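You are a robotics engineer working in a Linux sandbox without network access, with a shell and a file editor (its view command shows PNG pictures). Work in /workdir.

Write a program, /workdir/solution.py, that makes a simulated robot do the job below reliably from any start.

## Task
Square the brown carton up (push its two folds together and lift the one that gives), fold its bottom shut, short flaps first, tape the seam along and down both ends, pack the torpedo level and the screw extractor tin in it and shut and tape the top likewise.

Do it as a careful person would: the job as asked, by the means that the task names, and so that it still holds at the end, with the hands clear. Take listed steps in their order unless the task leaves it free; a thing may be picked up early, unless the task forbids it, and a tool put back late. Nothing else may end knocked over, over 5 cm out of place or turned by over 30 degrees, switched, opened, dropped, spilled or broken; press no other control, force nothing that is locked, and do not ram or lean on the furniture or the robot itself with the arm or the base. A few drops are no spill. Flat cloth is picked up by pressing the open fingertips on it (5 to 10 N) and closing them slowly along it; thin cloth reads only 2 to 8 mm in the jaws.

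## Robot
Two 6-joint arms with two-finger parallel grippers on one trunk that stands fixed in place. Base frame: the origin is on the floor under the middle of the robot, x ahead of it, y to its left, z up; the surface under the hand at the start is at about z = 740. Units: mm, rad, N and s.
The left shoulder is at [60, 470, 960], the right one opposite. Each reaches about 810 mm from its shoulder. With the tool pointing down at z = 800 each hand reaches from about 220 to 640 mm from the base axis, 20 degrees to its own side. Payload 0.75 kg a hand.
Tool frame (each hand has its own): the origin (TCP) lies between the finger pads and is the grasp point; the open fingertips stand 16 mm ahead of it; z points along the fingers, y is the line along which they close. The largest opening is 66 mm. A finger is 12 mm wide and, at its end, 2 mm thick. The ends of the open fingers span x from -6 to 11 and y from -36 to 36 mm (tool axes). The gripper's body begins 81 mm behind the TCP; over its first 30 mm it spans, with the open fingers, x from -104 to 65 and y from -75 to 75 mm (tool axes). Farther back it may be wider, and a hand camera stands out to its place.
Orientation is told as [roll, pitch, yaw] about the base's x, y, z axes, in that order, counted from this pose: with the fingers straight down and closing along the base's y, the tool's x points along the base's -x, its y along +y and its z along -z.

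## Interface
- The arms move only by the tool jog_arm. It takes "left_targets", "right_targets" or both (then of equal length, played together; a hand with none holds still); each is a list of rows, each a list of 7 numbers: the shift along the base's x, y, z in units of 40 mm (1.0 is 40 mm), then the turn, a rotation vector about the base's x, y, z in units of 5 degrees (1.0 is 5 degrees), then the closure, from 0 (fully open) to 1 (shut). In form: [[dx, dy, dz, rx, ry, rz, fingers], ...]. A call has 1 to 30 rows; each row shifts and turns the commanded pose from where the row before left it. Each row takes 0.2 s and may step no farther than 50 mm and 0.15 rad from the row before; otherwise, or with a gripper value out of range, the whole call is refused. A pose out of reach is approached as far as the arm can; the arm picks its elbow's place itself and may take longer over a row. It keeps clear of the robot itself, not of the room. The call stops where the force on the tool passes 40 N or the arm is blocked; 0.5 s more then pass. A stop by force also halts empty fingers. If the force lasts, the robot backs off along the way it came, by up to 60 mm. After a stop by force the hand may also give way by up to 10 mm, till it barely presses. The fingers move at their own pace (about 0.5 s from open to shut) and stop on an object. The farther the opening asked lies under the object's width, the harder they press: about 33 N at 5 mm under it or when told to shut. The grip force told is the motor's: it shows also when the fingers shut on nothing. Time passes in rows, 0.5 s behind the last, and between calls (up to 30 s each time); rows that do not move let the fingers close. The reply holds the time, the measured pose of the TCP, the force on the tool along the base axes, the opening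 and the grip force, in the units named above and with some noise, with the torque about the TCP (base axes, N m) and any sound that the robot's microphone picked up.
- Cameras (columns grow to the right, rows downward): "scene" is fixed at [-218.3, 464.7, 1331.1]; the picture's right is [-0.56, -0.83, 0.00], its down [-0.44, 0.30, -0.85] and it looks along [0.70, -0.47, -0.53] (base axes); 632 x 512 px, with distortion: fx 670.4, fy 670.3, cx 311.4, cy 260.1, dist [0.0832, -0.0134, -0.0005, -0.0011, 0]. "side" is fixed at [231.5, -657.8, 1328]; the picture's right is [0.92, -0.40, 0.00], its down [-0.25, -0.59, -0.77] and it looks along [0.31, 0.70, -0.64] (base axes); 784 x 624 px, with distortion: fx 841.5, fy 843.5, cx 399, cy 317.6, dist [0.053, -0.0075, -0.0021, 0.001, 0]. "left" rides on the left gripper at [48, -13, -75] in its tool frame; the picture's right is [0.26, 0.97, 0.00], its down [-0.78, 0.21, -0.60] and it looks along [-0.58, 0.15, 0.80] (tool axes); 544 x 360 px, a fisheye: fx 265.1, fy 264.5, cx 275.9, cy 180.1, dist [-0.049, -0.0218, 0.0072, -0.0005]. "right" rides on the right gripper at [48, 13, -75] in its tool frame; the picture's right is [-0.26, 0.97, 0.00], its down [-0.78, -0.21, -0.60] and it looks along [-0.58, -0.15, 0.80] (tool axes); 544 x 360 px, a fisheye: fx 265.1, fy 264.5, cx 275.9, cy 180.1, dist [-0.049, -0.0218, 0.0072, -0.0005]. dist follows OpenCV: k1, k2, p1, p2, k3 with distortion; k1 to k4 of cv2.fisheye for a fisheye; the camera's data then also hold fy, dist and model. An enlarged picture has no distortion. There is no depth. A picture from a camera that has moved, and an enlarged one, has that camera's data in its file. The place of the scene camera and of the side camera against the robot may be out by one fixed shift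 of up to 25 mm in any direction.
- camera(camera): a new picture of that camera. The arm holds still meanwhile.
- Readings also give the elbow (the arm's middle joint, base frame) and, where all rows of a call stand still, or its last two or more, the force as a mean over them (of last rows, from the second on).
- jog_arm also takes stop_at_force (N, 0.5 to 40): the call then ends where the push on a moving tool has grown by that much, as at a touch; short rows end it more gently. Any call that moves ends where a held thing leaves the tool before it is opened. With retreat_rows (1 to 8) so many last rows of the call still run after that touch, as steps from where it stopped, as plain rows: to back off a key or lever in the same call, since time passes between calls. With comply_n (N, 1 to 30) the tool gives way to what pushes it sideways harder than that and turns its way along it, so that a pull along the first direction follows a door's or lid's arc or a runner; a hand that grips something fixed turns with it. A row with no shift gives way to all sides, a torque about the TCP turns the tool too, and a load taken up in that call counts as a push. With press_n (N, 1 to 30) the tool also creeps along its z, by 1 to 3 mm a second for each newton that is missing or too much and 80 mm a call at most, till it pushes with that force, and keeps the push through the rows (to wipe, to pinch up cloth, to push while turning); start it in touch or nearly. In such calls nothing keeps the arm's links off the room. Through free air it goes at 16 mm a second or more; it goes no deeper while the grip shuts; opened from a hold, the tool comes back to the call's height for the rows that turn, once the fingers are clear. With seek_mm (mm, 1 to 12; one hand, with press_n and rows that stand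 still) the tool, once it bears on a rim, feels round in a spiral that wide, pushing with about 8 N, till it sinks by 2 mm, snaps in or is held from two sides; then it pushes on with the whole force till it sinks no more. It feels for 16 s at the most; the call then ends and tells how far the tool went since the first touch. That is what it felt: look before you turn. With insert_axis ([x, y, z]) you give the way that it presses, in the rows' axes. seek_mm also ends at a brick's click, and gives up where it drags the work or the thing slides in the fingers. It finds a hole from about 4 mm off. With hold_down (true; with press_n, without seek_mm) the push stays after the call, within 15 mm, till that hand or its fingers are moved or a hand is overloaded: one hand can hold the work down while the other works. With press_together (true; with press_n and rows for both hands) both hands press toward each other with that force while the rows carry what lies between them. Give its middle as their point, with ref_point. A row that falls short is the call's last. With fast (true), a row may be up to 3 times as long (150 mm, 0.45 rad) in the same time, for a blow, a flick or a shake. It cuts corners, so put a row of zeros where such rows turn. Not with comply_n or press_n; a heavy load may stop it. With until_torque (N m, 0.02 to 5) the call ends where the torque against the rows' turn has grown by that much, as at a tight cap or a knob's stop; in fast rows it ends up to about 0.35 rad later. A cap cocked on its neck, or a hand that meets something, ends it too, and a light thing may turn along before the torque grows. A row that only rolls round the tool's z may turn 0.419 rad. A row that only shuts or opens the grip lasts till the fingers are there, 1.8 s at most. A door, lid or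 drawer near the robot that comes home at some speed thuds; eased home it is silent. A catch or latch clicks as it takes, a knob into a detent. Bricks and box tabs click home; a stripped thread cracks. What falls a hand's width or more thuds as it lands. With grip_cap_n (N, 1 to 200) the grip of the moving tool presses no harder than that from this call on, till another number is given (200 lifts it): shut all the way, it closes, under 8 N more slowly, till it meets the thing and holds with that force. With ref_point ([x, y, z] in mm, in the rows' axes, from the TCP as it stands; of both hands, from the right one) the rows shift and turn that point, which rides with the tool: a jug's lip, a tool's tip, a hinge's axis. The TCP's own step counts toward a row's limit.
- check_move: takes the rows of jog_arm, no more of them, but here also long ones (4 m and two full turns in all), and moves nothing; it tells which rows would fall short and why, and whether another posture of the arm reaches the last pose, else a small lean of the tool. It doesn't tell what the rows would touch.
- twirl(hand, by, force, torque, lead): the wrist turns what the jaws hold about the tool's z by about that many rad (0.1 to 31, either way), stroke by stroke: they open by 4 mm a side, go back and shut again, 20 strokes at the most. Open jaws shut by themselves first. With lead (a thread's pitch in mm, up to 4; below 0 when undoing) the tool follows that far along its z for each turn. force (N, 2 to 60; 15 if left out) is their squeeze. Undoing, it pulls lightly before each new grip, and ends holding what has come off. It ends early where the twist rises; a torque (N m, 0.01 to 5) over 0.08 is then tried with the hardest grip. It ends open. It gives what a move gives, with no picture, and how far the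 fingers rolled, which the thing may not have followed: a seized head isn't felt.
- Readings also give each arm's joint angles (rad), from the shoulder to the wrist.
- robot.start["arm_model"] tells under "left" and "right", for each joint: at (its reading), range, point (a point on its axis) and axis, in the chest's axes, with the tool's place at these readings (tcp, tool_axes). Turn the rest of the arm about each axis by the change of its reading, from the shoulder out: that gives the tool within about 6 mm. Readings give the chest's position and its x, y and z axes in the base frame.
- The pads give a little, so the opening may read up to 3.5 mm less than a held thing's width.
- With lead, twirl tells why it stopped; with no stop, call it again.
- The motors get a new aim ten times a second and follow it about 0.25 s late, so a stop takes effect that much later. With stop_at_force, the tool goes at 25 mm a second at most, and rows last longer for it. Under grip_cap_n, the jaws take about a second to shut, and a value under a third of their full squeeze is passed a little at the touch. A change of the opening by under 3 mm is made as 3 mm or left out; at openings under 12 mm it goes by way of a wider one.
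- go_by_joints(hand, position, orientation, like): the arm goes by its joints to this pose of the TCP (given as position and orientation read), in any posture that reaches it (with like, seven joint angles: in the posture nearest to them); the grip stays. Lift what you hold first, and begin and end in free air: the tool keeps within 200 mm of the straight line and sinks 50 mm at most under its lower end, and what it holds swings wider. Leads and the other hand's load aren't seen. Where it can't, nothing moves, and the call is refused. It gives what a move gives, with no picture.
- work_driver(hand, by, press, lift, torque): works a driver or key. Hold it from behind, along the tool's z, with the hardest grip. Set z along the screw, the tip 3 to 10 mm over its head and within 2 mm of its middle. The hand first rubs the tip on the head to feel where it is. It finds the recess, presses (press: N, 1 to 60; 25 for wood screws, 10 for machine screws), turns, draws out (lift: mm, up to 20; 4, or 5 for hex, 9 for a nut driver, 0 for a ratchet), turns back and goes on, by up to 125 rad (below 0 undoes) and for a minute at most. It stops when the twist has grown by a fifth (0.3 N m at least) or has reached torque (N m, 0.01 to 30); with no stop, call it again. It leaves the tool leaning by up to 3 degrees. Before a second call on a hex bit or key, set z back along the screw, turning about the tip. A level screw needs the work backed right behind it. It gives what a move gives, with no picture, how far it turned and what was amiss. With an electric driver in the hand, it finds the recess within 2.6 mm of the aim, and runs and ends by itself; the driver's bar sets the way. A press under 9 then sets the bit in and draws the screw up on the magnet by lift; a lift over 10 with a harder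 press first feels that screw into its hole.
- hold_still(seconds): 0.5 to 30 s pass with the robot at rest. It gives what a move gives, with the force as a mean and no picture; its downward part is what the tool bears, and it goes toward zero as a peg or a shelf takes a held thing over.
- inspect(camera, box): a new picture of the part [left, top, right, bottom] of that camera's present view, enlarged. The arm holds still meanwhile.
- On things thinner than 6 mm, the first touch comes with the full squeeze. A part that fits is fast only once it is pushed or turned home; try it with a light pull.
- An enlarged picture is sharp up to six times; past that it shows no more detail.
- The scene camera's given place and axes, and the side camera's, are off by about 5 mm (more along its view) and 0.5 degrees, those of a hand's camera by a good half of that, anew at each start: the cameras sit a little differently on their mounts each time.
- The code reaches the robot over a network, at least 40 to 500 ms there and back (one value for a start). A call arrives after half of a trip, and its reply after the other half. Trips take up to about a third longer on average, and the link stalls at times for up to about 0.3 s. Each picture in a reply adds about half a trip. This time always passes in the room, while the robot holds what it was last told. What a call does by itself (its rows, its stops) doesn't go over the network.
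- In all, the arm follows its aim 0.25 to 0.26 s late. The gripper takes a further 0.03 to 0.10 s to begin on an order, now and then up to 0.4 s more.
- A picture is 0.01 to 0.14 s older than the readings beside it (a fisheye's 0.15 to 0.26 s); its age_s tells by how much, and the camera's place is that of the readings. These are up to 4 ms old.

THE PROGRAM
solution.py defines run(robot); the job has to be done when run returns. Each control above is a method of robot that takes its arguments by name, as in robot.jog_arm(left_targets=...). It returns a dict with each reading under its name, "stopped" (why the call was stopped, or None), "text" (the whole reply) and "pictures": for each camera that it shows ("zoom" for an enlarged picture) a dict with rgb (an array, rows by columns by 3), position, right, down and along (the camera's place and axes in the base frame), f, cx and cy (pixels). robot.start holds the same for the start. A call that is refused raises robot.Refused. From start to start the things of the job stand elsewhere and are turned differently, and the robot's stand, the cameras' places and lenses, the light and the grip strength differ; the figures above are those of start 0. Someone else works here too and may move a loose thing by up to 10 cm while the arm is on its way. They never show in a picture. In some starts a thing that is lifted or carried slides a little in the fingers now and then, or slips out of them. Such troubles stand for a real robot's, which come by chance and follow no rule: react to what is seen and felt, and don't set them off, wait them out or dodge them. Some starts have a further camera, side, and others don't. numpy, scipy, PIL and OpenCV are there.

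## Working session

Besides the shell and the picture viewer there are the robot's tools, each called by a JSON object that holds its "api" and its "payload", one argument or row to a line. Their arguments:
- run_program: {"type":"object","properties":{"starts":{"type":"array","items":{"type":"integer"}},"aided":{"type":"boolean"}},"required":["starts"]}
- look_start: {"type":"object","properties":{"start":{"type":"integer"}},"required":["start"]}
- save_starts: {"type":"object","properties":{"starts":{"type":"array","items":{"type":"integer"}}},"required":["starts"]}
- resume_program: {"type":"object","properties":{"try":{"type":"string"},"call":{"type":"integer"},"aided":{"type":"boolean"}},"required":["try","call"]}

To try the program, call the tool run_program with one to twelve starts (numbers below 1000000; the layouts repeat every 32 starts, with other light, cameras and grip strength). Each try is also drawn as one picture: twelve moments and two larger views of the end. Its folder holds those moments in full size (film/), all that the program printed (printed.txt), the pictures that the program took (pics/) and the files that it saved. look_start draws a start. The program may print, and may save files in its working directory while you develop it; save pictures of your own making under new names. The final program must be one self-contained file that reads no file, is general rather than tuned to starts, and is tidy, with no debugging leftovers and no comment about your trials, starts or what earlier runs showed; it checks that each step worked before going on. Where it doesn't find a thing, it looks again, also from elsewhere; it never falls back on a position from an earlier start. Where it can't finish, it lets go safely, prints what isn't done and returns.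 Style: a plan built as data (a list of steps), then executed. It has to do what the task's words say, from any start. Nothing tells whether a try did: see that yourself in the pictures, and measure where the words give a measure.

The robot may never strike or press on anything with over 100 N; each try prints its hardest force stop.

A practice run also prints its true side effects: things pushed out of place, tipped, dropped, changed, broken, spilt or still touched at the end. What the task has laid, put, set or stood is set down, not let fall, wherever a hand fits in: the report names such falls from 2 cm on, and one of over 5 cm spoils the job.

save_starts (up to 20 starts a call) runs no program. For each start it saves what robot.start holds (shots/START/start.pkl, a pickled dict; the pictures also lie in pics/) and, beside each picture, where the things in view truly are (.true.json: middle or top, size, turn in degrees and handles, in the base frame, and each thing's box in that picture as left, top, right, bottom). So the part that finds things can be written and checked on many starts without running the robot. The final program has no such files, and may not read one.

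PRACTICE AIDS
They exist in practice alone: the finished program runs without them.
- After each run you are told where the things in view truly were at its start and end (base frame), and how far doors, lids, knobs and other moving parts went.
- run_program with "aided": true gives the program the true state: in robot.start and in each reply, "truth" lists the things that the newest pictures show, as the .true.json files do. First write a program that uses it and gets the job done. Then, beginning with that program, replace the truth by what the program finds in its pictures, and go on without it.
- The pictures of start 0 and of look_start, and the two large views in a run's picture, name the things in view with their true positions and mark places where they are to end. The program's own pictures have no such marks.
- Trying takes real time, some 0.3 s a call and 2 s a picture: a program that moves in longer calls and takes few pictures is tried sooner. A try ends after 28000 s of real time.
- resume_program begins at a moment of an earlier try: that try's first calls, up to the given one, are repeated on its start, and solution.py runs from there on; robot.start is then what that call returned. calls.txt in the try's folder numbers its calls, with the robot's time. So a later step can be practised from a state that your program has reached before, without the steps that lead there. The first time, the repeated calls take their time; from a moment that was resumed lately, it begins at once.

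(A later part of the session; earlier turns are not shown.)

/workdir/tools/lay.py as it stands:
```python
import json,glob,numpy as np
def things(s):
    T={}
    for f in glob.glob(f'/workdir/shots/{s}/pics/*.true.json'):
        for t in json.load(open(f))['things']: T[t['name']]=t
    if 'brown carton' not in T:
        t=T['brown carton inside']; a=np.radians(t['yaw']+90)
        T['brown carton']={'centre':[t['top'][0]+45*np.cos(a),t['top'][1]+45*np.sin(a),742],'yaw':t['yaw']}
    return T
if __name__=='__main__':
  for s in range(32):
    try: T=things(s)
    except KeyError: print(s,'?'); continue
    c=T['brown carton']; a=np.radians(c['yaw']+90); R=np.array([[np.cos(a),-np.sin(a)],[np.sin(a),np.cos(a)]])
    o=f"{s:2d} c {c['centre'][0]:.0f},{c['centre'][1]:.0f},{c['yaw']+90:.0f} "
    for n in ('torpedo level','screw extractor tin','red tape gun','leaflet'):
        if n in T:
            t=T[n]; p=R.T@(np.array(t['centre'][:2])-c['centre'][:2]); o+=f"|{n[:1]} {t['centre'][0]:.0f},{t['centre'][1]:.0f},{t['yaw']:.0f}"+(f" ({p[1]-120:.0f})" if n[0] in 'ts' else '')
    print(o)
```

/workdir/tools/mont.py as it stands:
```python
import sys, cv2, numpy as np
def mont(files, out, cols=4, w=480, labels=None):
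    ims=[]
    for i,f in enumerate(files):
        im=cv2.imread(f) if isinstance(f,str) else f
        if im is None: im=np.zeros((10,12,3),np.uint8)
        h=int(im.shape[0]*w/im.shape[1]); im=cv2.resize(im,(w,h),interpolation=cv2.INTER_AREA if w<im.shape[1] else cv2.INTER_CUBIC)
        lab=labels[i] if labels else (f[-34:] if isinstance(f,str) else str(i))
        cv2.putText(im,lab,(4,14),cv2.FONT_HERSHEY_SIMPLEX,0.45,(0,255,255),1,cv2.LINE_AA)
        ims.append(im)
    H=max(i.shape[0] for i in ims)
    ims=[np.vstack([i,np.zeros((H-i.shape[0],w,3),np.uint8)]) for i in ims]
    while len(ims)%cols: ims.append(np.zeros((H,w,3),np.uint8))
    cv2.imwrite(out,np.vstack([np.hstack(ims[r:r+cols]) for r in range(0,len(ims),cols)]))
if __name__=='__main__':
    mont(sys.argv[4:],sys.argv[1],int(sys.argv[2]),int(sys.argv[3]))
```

```bash
cd /workdir && ls && cat dev/core.py && cat dev/aid.py && cat mk.sh last.sh
```

```text
__pycache__
dev
last.sh
mk.sh
old
pics
runs
shots
solution.py
start0
tools
view
import cv2
import numpy as np
from scipy.optimize import least_squares
from scipy.spatial.transform import Rotation

# ---------------------------------------------------------------- geometry
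# Poses are 4 x 4 matrices; lengths are in mm and angles in degrees unless noted.


def at(x=0.0, y=0.0, z=0.0):
    pose = np.eye(4)
    pose[:3, 3] = x, y, z
    return pose


def turn(rotvec):
    pose = np.eye(4)
    pose[:3, :3] = cv2.Rodrigues(np.asarray(rotvec, float))[0]
    return pose


def rx(angle):
    return turn([np.radians(angle), 0, 0])


def ry(angle):
    return turn([0, np.radians(angle), 0])


def rz(angle):
    return turn([0, 0, np.radians(angle)])


def inv(pose):
    return np.linalg.inv(pose)


def place(pose):
    return pose[:3, 3]


def heading(pose):
    return np.degrees(np.arctan2(pose[1, 0], pose[0, 0]))


def carry(pose, points):
    return np.asarray(points, float) @ pose[:3, :3].T + pose[:3, 3]


def between(a, b):
    """Shift and rotation vector (rad), in base axes, that lead from pose a to pose b."""
    return place(b) - place(a), Rotation.from_matrix(b[:3, :3] @ a[:3, :3].T).as_rotvec()


def blend(a, b, part):
    shift, rotvec = between(a, b)
    pose = turn(rotvec * part) @ a
    pose[:3, 3] = place(a) + shift * part
    return pose


def sind(angle):
    return np.sin(np.radians(angle))


def cosd(angle):
    return np.cos(np.radians(angle))


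def norm(vector):
    return float(np.linalg.norm(vector))


def wrap(angle, period=360.0):
    return (angle + period / 2) % period - period / 2


# ---------------------------------------------------------------- arms

HANDS = ("left", "right")
SIDE = {"left": 1, "right": -1}
TABLE = 740.0
DOWN = np.diag([-1.0, 1.0, -1.0, 1.0])
TIPS = at(z=-16)  # pose of the fingertips -> pose of the TCP
UPPER_ARM, ELBOW_OFFSET, FOREARM, WRIST = np.hypot(300, 60), np.arctan2(60, 300), 300.0, 199.7
REACH = 590.0  # shoulder to wrist
LIMITS = np.array([[-3.05, 3.05], [-1.81, 1.22], [0.04, 3.10], [-3.05, 3.05], [-1.83, 2.19], [-3.05, 3.05]])
FRICTION = np.array([0.003, 0.014, 0.0083, 0, 0, 0])  # rad by which each joint trails its aim
STIFFNESS = np.array([120e3, 110e3, 185e3, 90e3, 90e3, 90e3])  # N mm / rad


def shoulder(hand):
    return np.array([60.0, 470.0 * SIDE[hand], 960.0])


def stretch(hand, pose):
    return norm(carry(pose, [0, 0, -WRIST]) - shoulder(hand))


def joints_for(hand, pose, bend=1):
    """The six joint angles (rad) for a TCP pose; the sign of `bend` tells which way the wrist is bent."""
    wrist = carry(pose, [0, 0, -WRIST]) - shoulder(hand)
    span = np.clip(norm(wrist), 20.0, UPPER_ARM + FOREARM - 0.5)
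    swing = np.arctan2(wrist[1], wrist[0])
    lift = (np.pi / 2 - np.arctan2(wrist[2], np.hypot(*wrist[:2]))
            - np.arccos((UPPER_ARM ** 2 + span ** 2 - FOREARM ** 2) / (2 * UPPER_ARM * span)))
    elbow = np.pi - np.arccos((UPPER_ARM ** 2 + FOREARM ** 2 - span ** 2) / (2 * UPPER_ARM * FOREARM))
    m = (turn([0, np.pi / 2 - lift - elbow, 0]) @ turn([0, 0, -swing]) @ pose @ ry(-90))[:3, :3]
    roll, pitch, spin = np.arctan2(m[1, 0], -m[2, 0]), np.arccos(np.clip(m[0, 0], -1, 1)), np.arctan2(m[0, 1], m[0, 2])
    sign, half = -SIDE[hand], np.pi * (bend < 0)
    return np.array([sign * swing, lift - ELBOW_OFFSET, elbow + ELBOW_OFFSET,
                     wrap(sign * roll + half, 2 * np.pi), pitch * np.cos(half), wrap(sign * spin + half, 2 * np.pi)])


def links(hand, q):
    """Elbow, wrist and TCP pose for six joint angles."""
    sign = -SIDE[hand]
    base = at(*shoulder(hand)) @ turn([0, 0, sign * q[0]])
    elbow = base @ turn([0, q[1] + ELBOW_OFFSET, 0]) @ at(z=UPPER_ARM)
    wrist = elbow @ turn([0, q[2] - ELBOW_OFFSET - np.pi / 2, 0]) @ at(x=FOREARM)
    tool = wrist @ turn([sign * q[3], 0, 0]) @ turn([0, q[4], 0]) @ turn([sign * q[5], 0, 0]) @ ry(90) @ at(z=WRIST)
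    return place(elbow), place(wrist), tool


def give(hand, q, force):
    """How far the joints' aims have to lie ahead for the hand to push with this force."""
    if not np.any(force):
        return np.zeros(6)
    tcp = place(links(hand, q)[2])
    return np.array([(place(links(hand, q + nudge)[2]) - tcp) @ force / 1e-4 for nudge in np.eye(6) * 1e-4]) / STIFFNESS


def slack(q):
    return float(np.minimum(q - LIMITS[:, 0], LIMITS[:, 1] - q).min())


class Trouble(Exception):
    """A step did not work."""


class Arms:
    """Moves the hands along paths and makes up for the friction of the soft joints."""

    def __init__(self, robot):
        self.robot = robot
        self.reply = robot.start
        self.aim = {hand: self.pose(hand) for hand in HANDS}
        self.lead = {hand: np.zeros(6) for hand in HANDS}
        self.push = {hand: np.zeros(3) for hand in HANDS}
        self.grip = {hand: float(self.width(hand) < 60) for hand in HANDS}

    def pose(self, hand):
        pose = turn(Rotation.from_euler("xyz", self.reply[hand + "_orientation"]).as_rotvec()) @ DOWN
        pose[:3, 3] = self.reply[hand + "_position"]
        return pose

    def joints(self, hand):
        return np.delete(self.reply[hand + "_joint angles"], 2)

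    def width(self, hand):
        return self.reply[hand + "_width"]

    def lag(self, hand):
        """How far the hand is held back from its aim; it pushes with about 1 N for each mm."""
        return place(self.aim[hand]) - place(self.pose(hand))

    def rows(self, hand, poses, grips, pushes):
        bend = self.joints(hand)[4]
        q = joints_for(hand, self.aim[hand], bend)
        sent = links(hand, q + self.lead[hand] + give(hand, q, self.push[hand]))[2]
        rows = []
        for pose, grip, push in zip(poses, grips, pushes):
            beyond = stretch(hand, pose) - REACH
            if beyond > 0:
                pose = at(*(shoulder(hand) - carry(pose, [0, 0, -WRIST])) * beyond / (beyond + REACH)) @ pose
            before, q = q, joints_for(hand, pose, bend)
            self.watch(hand, beyond, q, before)
            self.lead[hand] = np.clip(self.lead[hand] + 5 * (q - before), -FRICTION, FRICTION)
            target = links(hand, q + self.lead[hand] + give(hand, q, push))[2]
            shift, rotvec = between(sent, target)
            part = min(1.0, 49 / max(norm(shift), 1e-6), 0.147 / max(norm(rotvec), 1e-6))
            sent = blend(sent, target, part)
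            rows.append([float(v) for v in (*shift * part / 40, *np.degrees(rotvec * part) / 5, grip)])
            self.aim[hand] = pose
        self.grip[hand], self.push[hand] = grips[-1], pushes[-1]
        return rows

    def watch(self, hand, beyond, q, before):
        pass

    def move(self, paths, step=25.0, grip=None, push=None, touch=(), rest=0, **options):
        """Play equally long lists of poses, one list a hand, with `step` mm a row at most.

        `grip` is the closure to reach along the way. Hands named in `touch` end against something and keep
        their push. Tells whether the rows ran to their end."""
        paths = {hand: [self.aim[hand], *(path if isinstance(path, list) else [path])] for hand, path in paths.items()}
        poses = {hand: [] for hand in paths}
        for i in range(len(next(iter(paths.values()))) - 1):
            legs = [between(path[i], path[i + 1]) for path in paths.values()]
            count = int(np.ceil(max(max(norm(s) / step, norm(r) / min(0.115, step / 150), 0.1) for s, r in legs)))
            for hand, path in paths.items():
                poses[hand] += [blend(path[i], path[i + 1], (k + 1) / count) for k in range(count)]
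        rows = {}
        for hand, path in poses.items():
            end = self.grip[hand] if grip is None else grip[hand] if isinstance(grip, dict) else grip
            force = np.asarray((push or {}).get(hand, np.zeros(3)), float)
            grips = list(np.linspace(self.grip[hand], end, len(path) + 1)[1:]) + [end] * rest
            path = path + path[-1:] * rest
            pushes = [self.push[hand] + (force - self.push[hand]) * min(1, (k + 1) / min(4, len(path))) for k in range(len(path))]
            rows[hand] = self.rows(hand, path, grips, pushes)
        done = True
        for first in range(0, len(next(iter(rows.values()))), 30):
            self.reply = self.robot.jog_arm(**{hand + "_targets": r[first:first + 30] for hand, r in rows.items()}, **options)
            if self.reply["stopped"] or "out of reach" in self.reply["text"]:
                done = False
                break
        for hand in paths:
            if not done:
                self.lead[hand], self.push[hand] = np.zeros(6), np.zeros(3)
            if not done or not (hand in touch or self.push[hand].any()):
                self.aim[hand] = self.pose(hand)
        return done

    def settle(self, targets, within=2.5, tries=2):
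        """Creep the hands onto their targets in free air."""
        for _ in range(tries):
            off = {hand: pose for hand, pose in targets.items() if norm(between(self.pose(hand), pose)[0]) > within}
            if off:
                self.move(off, step=10)

    def swing(self, targets, **options):
        """Go to the targets with the joints turning evenly."""
        ends = {}
        for hand, pose in targets.items():
            bend = self.joints(hand)[4]
            ends[hand] = joints_for(hand, self.aim[hand], bend), joints_for(hand, pose, bend)
        count = 1
        while True:
            paths = {hand: [links(hand, a + (b - a) * k / count)[2] for k in range(count + 1)] for hand, (a, b) in ends.items()}
            legs = [between(a, b) for path in paths.values() for a, b in zip(path, path[1:])]
            if all(norm(s) < 38 and norm(r) < 0.11 for s, r in legs):
                return self.move({hand: path[1:] for hand, path in paths.items()}, step=40, **options)
            count += 1

    def fingers(self, hand, grip, touch=(), **options):
        self.move({hand: self.aim[hand]}, grip=grip, touch=touch, rest=2, **options)
        return self.width(hand)

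    def picture(self, camera):
        reply = self.robot.camera(camera=camera)
        self.reply = {**self.reply, **reply}
        return reply["pictures"][camera]

import builtins, time, pickle
np.set_printoptions(precision=2, suppress=True, linewidth=200)
def print(*a,**k):
    with open('log.txt','a') as f: builtins.print(*a,**k,file=f)
def I(v): return '('+' '.join('%d'%round(x) for x in v)+')'
class Dev(Arms):
    strict=True
    def __init__(s,robot):
        super().__init__(robot); s.t0=time.time(); s.warn={}; s.want=dict(s.aim); s.T={}
    def watch(s,h,beyond,q,before):
        if beyond>2: s.warn[h+' beyond']=max(s.warn.get(h+' beyond',0),round(beyond))
        if slack(q)<0.03: s.warn[h+' limit']=I(np.degrees(q))
        if np.abs(q-before).max()>0.5: s.warn[h+' jump']=I(np.degrees(before))+I(np.degrees(q))
    def move(s,paths,**kw):
        ok=super().move(paths,**kw)
        for h,p in paths.items(): s.want[h]=p[-1] if isinstance(p,list) else p
        ex=[l for l in s.reply['text'].split('\n') if not l.startswith(('time_s','left_','right_','chest','left joints','right joints','stops so far'))]
        if ex: print('   TEXT',ex)
        if s.warn: print('   WARN',s.warn); s.warn={}
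        if not ok and s.strict: raise SystemExit
        return ok
    def show(s,tag='',*hs):
        print(tag,'t=%.0f/%.0f'%(s.reply['time_s'],time.time()-s.t0),end=' ')
        for h in (hs or HANDS):
            d,r=between(s.want[h],s.pose(h))
            print('|',h[0],I(place(s.pose(h))),'e',I(d),I(np.degrees(r)),'F',I(s.reply[h+'_force']),'w',s.width(h),end=' ')
        print()
    def picture(s,c):
        p=super().picture(c); s.T={t['name'].replace('brown carton ',''):t for t in s.reply.get('truth',[])}; return p
    def zoom(s,c,box): return s.robot.inspect(camera=c,box=[int(b) for b in box])['pictures']['zoom']
    def st(s):
        T=s.T; c=T.get('brown carton')
        o='   carton %s yaw %s tilt %s'%(I(c['centre']),c['yaw'],c['tilt']) if c else '   '
        w=T.get('left wall') or T.get('right wall')
        o+=' wall %s'%(w and w['now'])
        for e in ('bottom','top'): o+=' %s LRFB '%e+' '.join('%d'%round(T[f'{n} {e} flap']['now']) if f'{n} {e} flap' in T else '?' for n in ('left','right','front','back'))
        g=T.get('red tape gun')
        if g and g['centre'][2]>775: o+=' gun %s %s %s'%(I(g['centre']),g['yaw'],g['tilt'])
        print(o)
    def look(s,tag='',c='side'): s.show(tag); s.picture(c); s.st()
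    def lying(s):
        c=s.T['brown carton']; return at(c['centre'][0],c['centre'][1],TABLE)@rz(c['yaw']+90)
    def upright(s):
        l=np.array(s.T['left wall']['centre']); r=np.array(s.T['right wall']['centre']); d=l-r
        if d[1]<0: d=-d
        return at(*((l+r)/2)[:2],TABLE)@rz(np.degrees(np.arctan2(-d[0],d[1])))
    def thing(s,n):
        c=s.T[n]; return at(c['centre'][0],c['centre'][1],TABLE)@rz(c['yaw'])
    def now(s,n): return s.T[n]['now'] if n in s.T else None
    def need(s,ok):
        if not ok: print('ABORT'); raise SystemExit
def run(robot):
    try: main(Dev(robot))
    except SystemExit: pass
#!/bin/bash
cd /workdir; cat dev/core.py dev/aid.py $(for f in "$@"; do echo dev/$f.py; done) > solution.py; python3 -m py_compile solution.py; date
#!/bin/bash
# usage: last.sh [cols w n]   (montage of the last n pictures)
cd /workdir; date; R=$(ls -d runs/* | sort -V | tail -1); echo $R; cat $R/printed.txt $(find $R -name log.txt) | cut -c1-200 | tail -${N:-70}
if [ -n "$1" ]; then python3 tools/mont.py view/a.png $1 $2 $(ls $R/pics/*${G}*.png | grep -v /000_ | tail -${3:-8}); fi
```

```bash
cd /workdir && cat dev/x1.py dev/x2.py dev/x3.py; cat old/e5.py; cat dev/base.py
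```

```text
def fetch(b,P,Q,zg=27):
    h='left'
    best=min((0,180),key=lambda a:abs(wrap(heading(P)+a+20)))
    G=rz(best)@at(z=zg)@DOWN
    b.swing({h:at(z=110)@P@G},grip=0); b.settle({h:at(z=110)@P@G})
    b.move({h:P@G},step=15); b.show('at',h); b.fingers(h,1); b.show('shut',h)
    b.move({h:at(z=90)@P@G},step=15); b.move({h:at(z=90)@Q@G}); b.move({h:at(z=2)@Q@G},step=15); b.show('set',h)
    b.fingers(h,0); b.move({h:at(z=160)@Q@G})
def clamp(h,M,gap):
    s=SIDE[h]
    return M@at(y=s*(123.5+gap))@rx(-s*90)@DOWN@TIPS
def tip(b,C0,C1,a0,a1,lift):
    def both(L,**kw): return b.move({h:[clamp(h,*l) for l in L] for h in HANDS},**kw)
    M0=C0@ry(0); M1=C1@ry(90)
    def cl(h,M,gap): return clamp(h,M,gap)
    b.swing({h:clamp(h,at(z=130)@M0,50) for h in HANDS},grip=0)
def grasp(h,M,gap):
    s=SIDE[h]
    return M@at(y=s*(123.5+gap))@rx(-s*90)@DOWN@TIPS
def turn90(b,M0,M1,lift):
    def both(L,**kw): return b.move({h:[grasp(h,*l) for l in L] for h in HANDS},**kw)
    b.swing({h:grasp(h,at(z=130)@M0,50) for h in HANDS},grip=0)
    both([(M0,25)]); b.settle({h:grasp(h,M0,25) for h in HANDS}); b.look('beside')
    both([(M0,-12)],step=8,touch=HANDS); b.look('squeeze')
    U0=at(z=lift-M0[2,3])@M0; U1=at(z=lift-M1[2,3])@M1
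    both([(U0,-12)],step=15,touch=HANDS); b.look('up')
    both([(blend(U0,U1,t),-12) for t in np.linspace(0,1,16)[1:]],touch=HANDS); b.look('turned')
    both([(M1,-12)],step=10,touch=HANDS); b.look('down')
    both([(M1,30)],step=10); both([(at(z=130)@M1,80)]); b.look('clear')
def run(robot):
    b=Dev(robot); b.picture('side'); C=b.lying(); P=b.thing('torpedo level')
    b.move({'right':at(0,-80,80)@b.aim['right']})
    fetch(b,P,at(300,370,TABLE)@rz(heading(P)))
    turn90(b,C@at(0,0,110),at(400+22,-20,872)@ry(90),945)
LEVEL=rx(-90)@rz(-90)@DOWN
def endf(U,h): return U@rz(0 if h=='left' else 180)
def shorts(b,U,zh,beta=35):
    def P(h,s,hh): return endf(U,h)@at(0,122-s,zh+hh)@rx(beta)@LEVEL@TIPS
    def both(L,**kw): return b.move({h:[P(h,*l) for l in L] for h in HANDS},**kw)
    b.swing({h:P(h,-30,65) for h in HANDS},grip=0); b.settle({h:P(h,-30,65) for h in HANDS})
    both([(-8,65),(15,64),(35,55),(52,36)],step=10,touch=HANDS); b.look('half'); b.need(b.now('right bottom flap')>25)
    both([(58,15),(58,-5),(52,-25)],step=10,touch=HANDS,rest=2); b.look('down')
    both([(55,20),(30,60),(-35,60)],step=15); b.look('out')
def fork(b,U,zh,ci=44,rho=30,beta=22,skew=0):
    def P(h,s,hh,w=66): return endf(U,h)@at(-85+ci+skew,122-s,zh+hh)@rx(beta)@ry(rho)@LEVEL@at(0,-w/2,-16)
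    def both(L,**kw): return b.move({h:[P(h,*l) for l in L] for h in HANDS},**kw)
    b.move({h:P(h,-30,50) for h in HANDS},grip=0); b.settle({h:P(h,-30,50) for h in HANDS})
    both([(35,48)],step=10,touch=HANDS); b.look('half')
    dn={h:[0,0,-5] for h in HANDS}
    both([(35,0)],step=8,push=dn,rest=2); b.look('pinned'); b.picture('left'); b.picture('right')
    for w in (48,38,28):
        both([(35,0,w)],step=3,push=dn,grip=1-w/66,rest=2); b.look('w%d'%w)
    both([(35,4,45)],step=3,grip=1-45/66,touch=HANDS)
    both([(-35,4+28,45)],step=10); b.look('out')
def flare(b,U,zh,out=28):
    def P(h,x,hh): return endf(U,h)@at(-x,5,zh+hh)@rx(45)@LEVEL@TIPS
    def both(L,**kw): return b.move({h:[P(h,*l) for l in L] for h in HANDS},**kw)
    b.swing({h:P(h,55,125) for h in HANDS},grip=1); b.look('above')
    both([(55,62),(85+out,55)],step=12,touch=HANDS); b.look('flared')
    both([(65,62),(55,130)],step=20); b.look('off')
def main(b):
    b.picture('side'); U=b.upright()
    b.move({h:at(z=90)@b.aim[h] for h in HANDS})
    flare(b,U,183); U=b.upright()
    b.move({h:at(y=SIDE[h]*150)@b.aim[h] for h in HANDS})
    shorts(b,U,183); U=b.upright()
    fork(b,U,183)
def main(b):
    b.picture('side'); h='right'
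    for name,x,y,z in (('flap',95,-120,15),('wall',0,-120,15),('table',545,-330,5)):
        b.picture('side'); C=b.lying()
        p=np.array([x,y,TABLE+z]) if name=='table' else carry(C,[x,y,z])
        r=p-shoulder(h); r[2]=0; r/=norm(r); t=np.array([-r[1],r[0],0])
        R=rz(np.degrees(np.arctan2(r[1],r[0])))@ry(-15)@DOWN@TIPS
        P=lambda d,up=0:at(*(p+t*d))@at(z=up)@R
        b.swing({h:P(0,60)},grip=1); b.move({h:P(0,12)},step=10); b.settle({h:P(0,12)})
        dn={h:[0,0,-10]}
        b.move({h:P(0)},step=5,push=dn,rest=3); b.show(name,h); p[2]-=b.lag(h)[2]
        b.move({h:P(0)},step=5,push=dn,rest=3); b.show(name,h); z0=place(b.pose(h))
        for d in (15,30,45,30,15,0):
            b.move({h:P(d)},step=4,push=dn,rest=3); f=np.array(b.reply[h+'_force'])
            b.picture('side') if d in (45,0) else 0
            print('  d',d,'moved %.1f'%((place(b.pose(h))-z0)@t),'Ft %.1f Fz %.1f'%(f@t,f[2]),b.T['brown carton']['centre'],b.T['brown carton']['yaw'])
        b.move({h:P(0,70)},step=15)
def run(robot):
    b=Bot(robot)
    O,F=V(356,-142,740),Rz(-1)
    W=lambda x,y,z:O+F@V(x,y,z)
    RL=F@Rx(-47)@DOWN; RR=F@Rx(12)@Rz(90)@DOWN
    tl=lambda p:(p-16*RL[:,2],RL,1)
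    tr=lambda p:(p-16*RR[:,2],RR,0)
    b.go(left=[tl(W(0,132,120))],right=[tr(W(0,-310,120))])
    b.go(left=[tl(W(0,132,-3))],right=[tr(W(0,-310,2))],step=15); b.show()
    b.go(left=[tl(W(0,122,-3))],right=[tr(W(0,-280,2))],step=5); b.show()
    for i in range(8):
        lag=(b.p['right']-b.pos('right'))@F[:,1]
        if lag>12: break
        b.to('right',b.p['right']+F[:,1]*max(3,13-lag),step=4); b.show()
    b.cam('side'); b.st()
    yC=(b.pos('right')+16*RR[:,2]-O)@F[:,1]; print('yC',yC)
    O=O+F@V(0,yC+290,0)
    def arc(a,r=158): t=np.radians(a); return W(0,-120-r*np.cos(t),2+r*np.sin(t))
    b.go(right=[tr(arc(a)) for a in range(0,41,5)],step=10); b.show(); b.cam('side'); b.st()
    b.go(right=[tr(arc(a)) for a in range(45,81,5)],step=10); b.show(); b.cam('side'); b.st()
    b.go(right=[tr(arc(a,158)) for a in range(85,96,5)],step=10); b.show(); b.cam('side'); b.st()
    b.to('left',b.p['left']+V(0,15,15),step=8); b.cam('side'); b.st()
    b.to('left',b.p['left']+V(0,100,100)); b.to('left',b.p['left']+V(-50,150,150)); b.cam('side'); b.st()
    for amax in (120,):
        b.go(right=[tr(arc(a,158)) for a in range(100,amax+1,5)],step=10); b.show(amax,'right'); b.cam('side'); b.st()
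import numpy as np, cv2, json, time, pickle
from scipy.spatial.transform import Rotation as Rot
np.set_printoptions(precision=2, suppress=True, linewidth=200)
DOWN = np.diag([-1.0, 1.0, -1.0])
SH = {'left': np.array([60., 470., 960.]), 'right': np.array([60., -470., 960.])}
def V(*a): return np.array(a, float)
def unit(v): v=np.asarray(v,float); return v/np.linalg.norm(v)
def rv(v): return Rot.from_rotvec(v).as_matrix()
def lg(R): return Rot.from_matrix(R).as_rotvec()
def Rx(d): return rv([np.radians(d),0,0])
def Ry(d): return rv([0,np.radians(d),0])
def Rz(d): return rv([0,0,np.radians(d)])
def ori2R(o): return Rot.from_euler('xyz', o).as_matrix() @ DOWN
def R2ori(R): return Rot.from_matrix(R @ DOWN).as_euler('xyz')
def frame(z, y=None, x=None):
    z=unit(z)
    if y is not None:
        y=np.asarray(y,float); y=unit(y-z*(y@z)); x=np.cross(y,z)
    else:
        x=np.asarray(x,float); x=unit(x-z*(x@z)); y=np.cross(z,x)
    return np.column_stack([x,y,z])
L1=np.hypot(300,60); OFF=np.arctan2(60,300); L2=300.; L3=199.7
TOOL0=np.array([[0,0,1.],[0,1,0],[-1,0,0]])   # tool axes with the arm stretched ahead
LIM=np.array([[-3.054,3.054],[-1.815,1.2217],[0.035,3.106],[-3.054,3.054],[-1.8326,2.199],[-3.054,3.054]])
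def ik(hand,p,R,flip=False):
    w=p-R[:,2]*L3-SH[hand]
    a=np.arctan2(w[1],w[0]); r=np.hypot(w[0],w[1]); d=np.hypot(r,w[2])
    if d>=L1+L2: return None
    s=np.pi/2-np.arctan2(w[2],r)-np.arccos((L1*L1+d*d-L2*L2)/(2*L1*d))
    e=np.pi-np.arccos((L1*L1+L2*L2-d*d)/(2*L1*L2))
    pitch=s+e-np.pi/2
    F=rv([0,0,a])@rv([0,pitch,0])
    M=F.T@R@TOOL0.T
    q=Rot.from_matrix(M).as_euler('XYX')
    if flip: q=np.array([(q[0]+2*np.pi)%(2*np.pi)-np.pi,-q[1],(q[2]+2*np.pi)%(2*np.pi)-np.pi])
    sg=1 if hand=='right' else -1
    return np.array([a*sg,s-OFF,e+OFF,q[0]*sg,q[1],q[2]*sg])
def fk(hand,q):
    sg=1 if hand=='right' else -1
    A=rv([0,0,q[0]*sg]); el=SH[hand]+A@rv([0,q[1]+OFF,0])@V(0,0,L1)
    F=A@rv([0,q[1]+q[2]-np.pi/2,0]); w=el+F@V(L2,0,0)
    R=F@rv([q[3]*sg,0,0])@rv([0,q[4],0])@rv([q[5]*sg,0,0])@TOOL0
    return w+R[:,2]*L3,R,el,w
def project(pic,P):
    P=np.atleast_2d(P)-pic['position']
    X=P@pic['right'];Y=P@pic['down'];Z=P@pic['along']
    d=pic.get('dist'); fy=pic.get('fy',pic['f'])
    if pic.get('model')=='fisheye':
        r=np.hypot(X,Y)+1e-9; t=np.arctan2(r,Z); t2=t*t
        td=t*(1+t2*(d[0]+t2*(d[1]+t2*(d[2]+t2*d[3])))); x=X/r*td; y=Y/r*td
    else:
        x=X/Z;y=Y/Z
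        if d is not None:
            r2=x*x+y*y;k=1+r2*(d[0]+r2*(d[1]+r2*d[4]))
            x,y=x*k+2*d[2]*x*y+d[3]*(r2+2*x*x),y*k+d[2]*(r2+2*y*y)+2*d[3]*x*y
    return np.column_stack([pic['f']*x+pic['cx'],fy*y+pic['cy']])
def rays(pic,uv):
    uv=np.atleast_2d(np.asarray(uv,float)); fy=pic.get('fy',pic['f']); d=pic.get('dist')
    x=(uv[:,0]-pic['cx'])/pic['f'];y=(uv[:,1]-pic['cy'])/fy
    if pic.get('model')=='fisheye':
        td=np.hypot(x,y)+1e-9;t=td.copy()
        for _ in range(12):
            t2=t*t;t=td/(1+t2*(d[0]+t2*(d[1]+t2*(d[2]+t2*d[3]))))
        v=np.column_stack([x/td*np.sin(t),y/td*np.sin(t),np.cos(t)])
    else:
        if d is not None:
            x0,y0=x.copy(),y.copy()
            for _ in range(12):
                r2=x*x+y*y;k=1+r2*(d[0]+r2*(d[1]+r2*d[4]))
                x,y=(x0-2*d[2]*x*y-d[3]*(r2+2*x*x))/k,(y0-d[2]*(r2+2*y*y)-2*d[3]*x*y)/k
        v=np.column_stack([x,y,np.ones_like(x)]);v/=np.linalg.norm(v,axis=1)[:,None]
    return v@np.array([pic['right'],pic['down'],pic['along']])
def onplane(pic,uv,z):
    v=rays(pic,uv);return pic['position']+v*((z-pic['position'][2])/v[:,2])[:,None]
def margin(hand,p,R):
    q=ik(hand,p,R)
    if q is None: return -9
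    return np.minimum(q-LIM[:,0],LIM[:,1]-q).min()
```

View /workdir/start0/pics/000_scene.png

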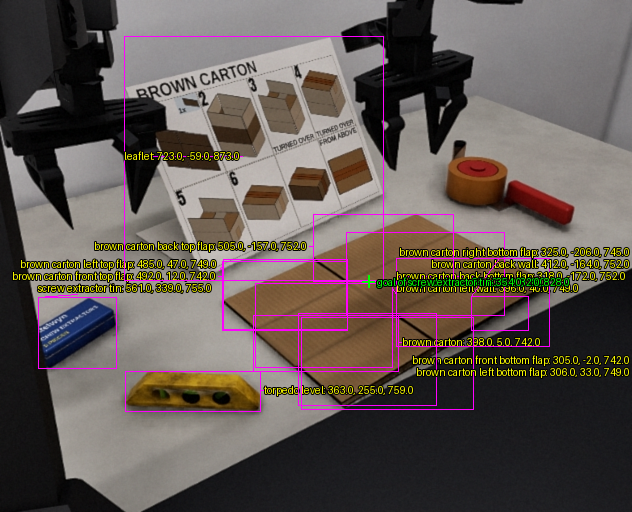

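View /workdir/start0/pics/000_side.png

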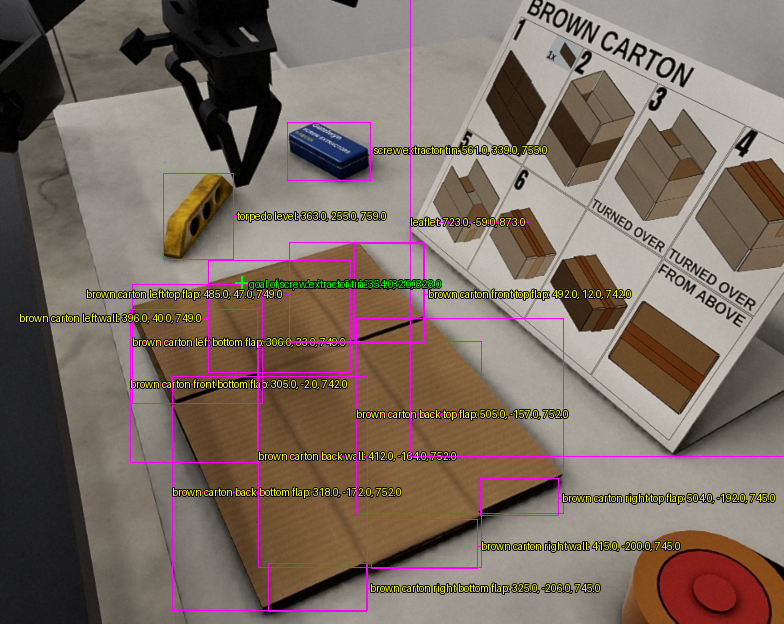

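```bash
cd /workdir && ls runs; python3 tools/lay.py; cat shots/19/pics/000_side.true.json | head -c 5000; ls runs/020_start19 runs/020_start19/pics; cat runs/020_start19/calls.txt | tail -20
```

```text
003_start28
004_start1
005_start11
006_start25
007_start25
008_start25
009_start25
010_start11
011_start11
012_start11
013_start11
014_start19
015_start19
016_start19
017_start19
018_start19
019_start19
020_start19
021_start19
022_start25
023_start19
024_start19
024_start51
025_start19
026_start19
027_start19
028_start19
029_start19
030_start19
031_start19
032_start19
 0 c 398,5,4 |t 363,255,-127 (132)|s 561,339,-69 (202)|l 723,-59,-80
 1 c 370,-115,0 |t 346,59,152 (54)|s 469,207,-39 (202)|r 414,-563,5
 2 c 479,-96,-3 |t 447,177,58 (151)|s 581,135,-61 (116)
 3 c 418,-4,-2 |t 353,262,47 (144)|s 515,284,-47 (171)|l 726,-15,-84
 4 c 389,-195,-3 |t 278,67,-41 (136)|s 540,95,148 (178)|r 481,-548,-13|l 799,-223,-92
 5 c 365,-68,-14 |t 439,254,108 (210)|s 275,212,144 (130)|l 682,-158,-98
 6 c 461,-243,23 |t 358,-20,170 (126)|s 429,136,-157 (241)|r 423,-650,19
 7 c 333,-73,17 |t 469,127,-14 (31)|s 541,257,87 (135)
 8 c 455,-105,-4 |t 411,160,34 (141)|s 650,223,102 (221)|r 478,-534,-1
 9 c 475,-65,15 |t 426,240,-152 (187)|s 624,194,46 (92)
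10 c 370,-215,0 |t 317,5,-19 (100)|s 534,-29,50 (66)|r 413,-663,5
11 c 433,-107,0 |t 401,202,-78 (189)|s 536,162,58 (149)
12 c 429,-99,-7 |t 390,160,-95 (132)|s 630,112,15 (114)
13 c 435,-73,-10 |t 413,282,121 (226)|s 592,241,-158 (216)
14 c 295,-70,5 |t 466,81,-95 (16)|s 569,10,102 (-64)|l 724,-292,-79
15 c 480,-161,12 |t 297,48,172 (122)|s 582,81,-74 (96)
16 c 441,-201,-19 |t 378,178,112 (218)|s 664,112,-4 (249)|r 450,-638,24|l 706,-253,-103
17 c 424,-177,-16 |t 433,144,-107 (191)|s 291,66,74 (77)|r 409,-575,2
18 c 429,-217,2 |t 480,122,180 (217)|s 451,-19,116 (78)|r 513,-613,5
19 c 356,-142,-1 |t 343,150,-143 (172)|s 520,143,-100 (168)
20 c 431,-89,-10 |t 472,152,-78 (124)|s 599,135,101 (130)
21 c 475,-163,19 |t 442,96,-139 (136)|s 603,137,-19 (122)|l 811,-227,-86
22 c 460,-168,2 |t 379,9,-163 (60)|s 427,105,-178 (154)
23 c 470,-65,0 |t 383,206,-122 (151)|s 679,181,-157 (126)
24 c 420,-165,0 |t 654,104,-88 (149)|s 353,1,-172 (46)|r 463,-613,5
25 c 433,-127,-1 |t 295,68,3 (73)|s 549,141,117 (150)|l 690,-160,-93
26 c 406,-239,-5 |t 286,-8,136 (100)|s 533,32,82 (161)|r 309,-631,3
27 c 420,-65,0 |t 617,55,100 (0)|s 599,206,18 (151)
28 c 407,-123,0 |t 393,86,-150 (89)|s 432,210,-179 (213)|l 725,-133,-76
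29 c 355,-54,-13 |t 356,171,-51 (99)|s 455,290,175 (238)
30 c 388,-113,1 |t 322,72,10 (66)|s 541,154,-58 (144)|r 483,-511,-14
31 c 389,-139,14 |t 297,102,142 (136)|s 591,165,166 (126)|r 391,-534,3|l 747,-187,-98
{"time_s": 0.0, "things": [{"name": "brown carton", "centre": [356.0, -142.0, 742.0], "size": [240.0, 101.0, 4.0], "yaw": -91.0, "tilt": 0, "foot_top_z": [740.0, 743.0]}, {"name": "torpedo level", "centre": [343.0, 150.0, 759.0], "size": [159.0, 22.0, 37.0], "yaw": -143.0, "tilt": 0, "foot_top_z": [740.0, 777.0], "box": [294, 239, 366, 297]}, {"name": "brown carton inside", "top": [311.0, -141.0, 828.0], "size": [228.0, 158.0], "yaw": -91.0}, {"name": "screw extractor tin", "centre": [520.0, 143.0, 755.0], "size": [110.0, 52.0, 30.0], "yaw": -100.0, "tilt": 0, "foot_top_z": [740.0, 770.0], "box": [414, 227, 459, 275]}, {"name": "brown carton left wall", "centre": [357.0, -106.0, 749.0], "moves": "turns", "axis": [-1.0, 0.02, 0.0], "pivot": [355.0, -191.0, 750.0], "now": 2.0, "shut_open": [90.0, 0.0], "box": [340, 321, 449, 407]}, {"name": "brown carton left bottom flap", "centre": [267.0, -105.0, 749.0], "handles": [[231.0, -132.0, 750.0]], "moves": "turns", "axis": [-0.02, -1.0, 0.03], "pivot": [310.0, -106.0, 749.0], "now": 0.0, "shut_open": [90.0, 0.0], "box": [281, 334, 375, 423]}, {"name": "brown carton front bottom flap", "centre": [262.0, -140.0, 742.0], "handles": [[228.0, -100.0, 742.0]], "moves": "turns", "axis": [0.02, 1.0, 0.0], "pivot": [305.0, -141.0, 742.0], "now": 0.0, "shut_open": [90.0, 0.0], "box": [278, 348, 371, 472]}, {"name": "brown carton left top flap", "centre": [447.0, -108.0, 749.0], "handles": [[481.0, -109.0, 749.0]], "moves": "turns", "axis": [0.02, 1.0, -0.03], "pivot": [403.0, -107.0, 749.0], "now": 0.0, "shut_open": [90.0, 0.0],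 "box": [405, 311, 510, 390]}, {"name": "brown carton front top flap", "centre": [450.0, -143.0, 742.0], "handles": [[485.0, -144.0, 742.0]], "moves": "turns", "axis": [-0.02, -1.0, 0.0], "pivot": [407.0, -142.0, 742.0], "now": 0.0, "shut_open": [90.0, 0.0], "box": [452, 313, 510, 392]}, {"name": "brown carton back wall", "centre": [353.0, -311.0, 752.0], "moves": "turns", "axis": [-1.0, 0.02, 0.0], "pivot": [351.0, -431.0, 750.0], "now": 178.0, "shut_open": [90.0, 0.0], "box": [372, 390, 546, 576]}, {"name": "brown carton back bottom flap", "centre": [259.0, -310.0, 752.0], "handles": [[224.0, -348.0, 752.0]], "moves": "turns", "axis": [-0.02, -1.0, 0.0], "pivot": [302.0, -311.0, 752.0], "now": 0.0, "shut_open": [90.0, 0.0], "box": [303, 410, 446, 599]}, {"name": "brown carton back top flap", "centre": [447.0, -313.0, 752.0], "handles": [[482.0, -314.0, 752.0]], "moves": "turns", "axis": [0.02, 1.0, 0.0], "pivot": [404.0, -312.0, 752.0], "now": 0.0, "shut_open": [90.0, 0.0], "box": [453, 378, 620, 543]}, {"name": "brown carton right wall", "centre": [352.0, -347.0, 745.0], "moves": "turns", "axis": [-1.0, 0.02, 0.0], "pivot": [354.0, -262.0, 743.0], "now": 2.0, "shut_open": [90.0, 0.0], "box": [450, 547, 542, 577]}, {"name": "brown carton right bottom flap", "centre": [263.0, -345.0, 745.0], "handles": [[228.0, -317.0, 744.0]], "moves": "turns", "axis": [0.02, 1.0, -0.03], "pivot": [306.0, -346.0, 745.0], "now": -0.0, "shut_open": [90.0, 0.0], "box": [361, 572, 447, 600]}, {"name": "brown carton right top flap", "centre": [442.0, -348.0, 745.0], "handles": [[477.0, -349.0, 745.0]], "moves": "turns", "axis": [-0.02, -1.0, 0.03], "pivot": [399.0, -347.0, 745.0], "now": -0.0, "shut_open": [90.0, 0.0], "box": [545, 522, 616, 546]}]}runs/020_start19:
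calls.txt
film
film.png
log.txt
pics
printed.txt
solution.py

runs/020_start19/pics:
076_side.json
076_side.png
077_side.json
077_side.png
085_side.json
085_side.png
088_side.json
088_side.png
090_side.json
090_side.png
092_side.json
092_side.png
093_left.json
093_left.png
094_right.json
094_right.png
095_scene.json
095_scene.png
56 98.5 s camera
57 100.5 s jog_arm
58 102.4 s jog_arm
59 102.5 s camera
60 102.8 s camera
61 109.6 s jog_arm
62 111.4 s jog_arm
63 118.1 s jog_arm
64 119.9 s jog_arm
65 121.0 s jog_arm
66 121.2 s camera
67 124.4 s jog_arm
68 124.6 s camera
69 127.8 s jog_arm
70 127.9 s camera
71 129.9 s jog_arm
72 130.1 s camera
73 130.3 s camera
74 130.6 s camera
75 130.9 s camera
```

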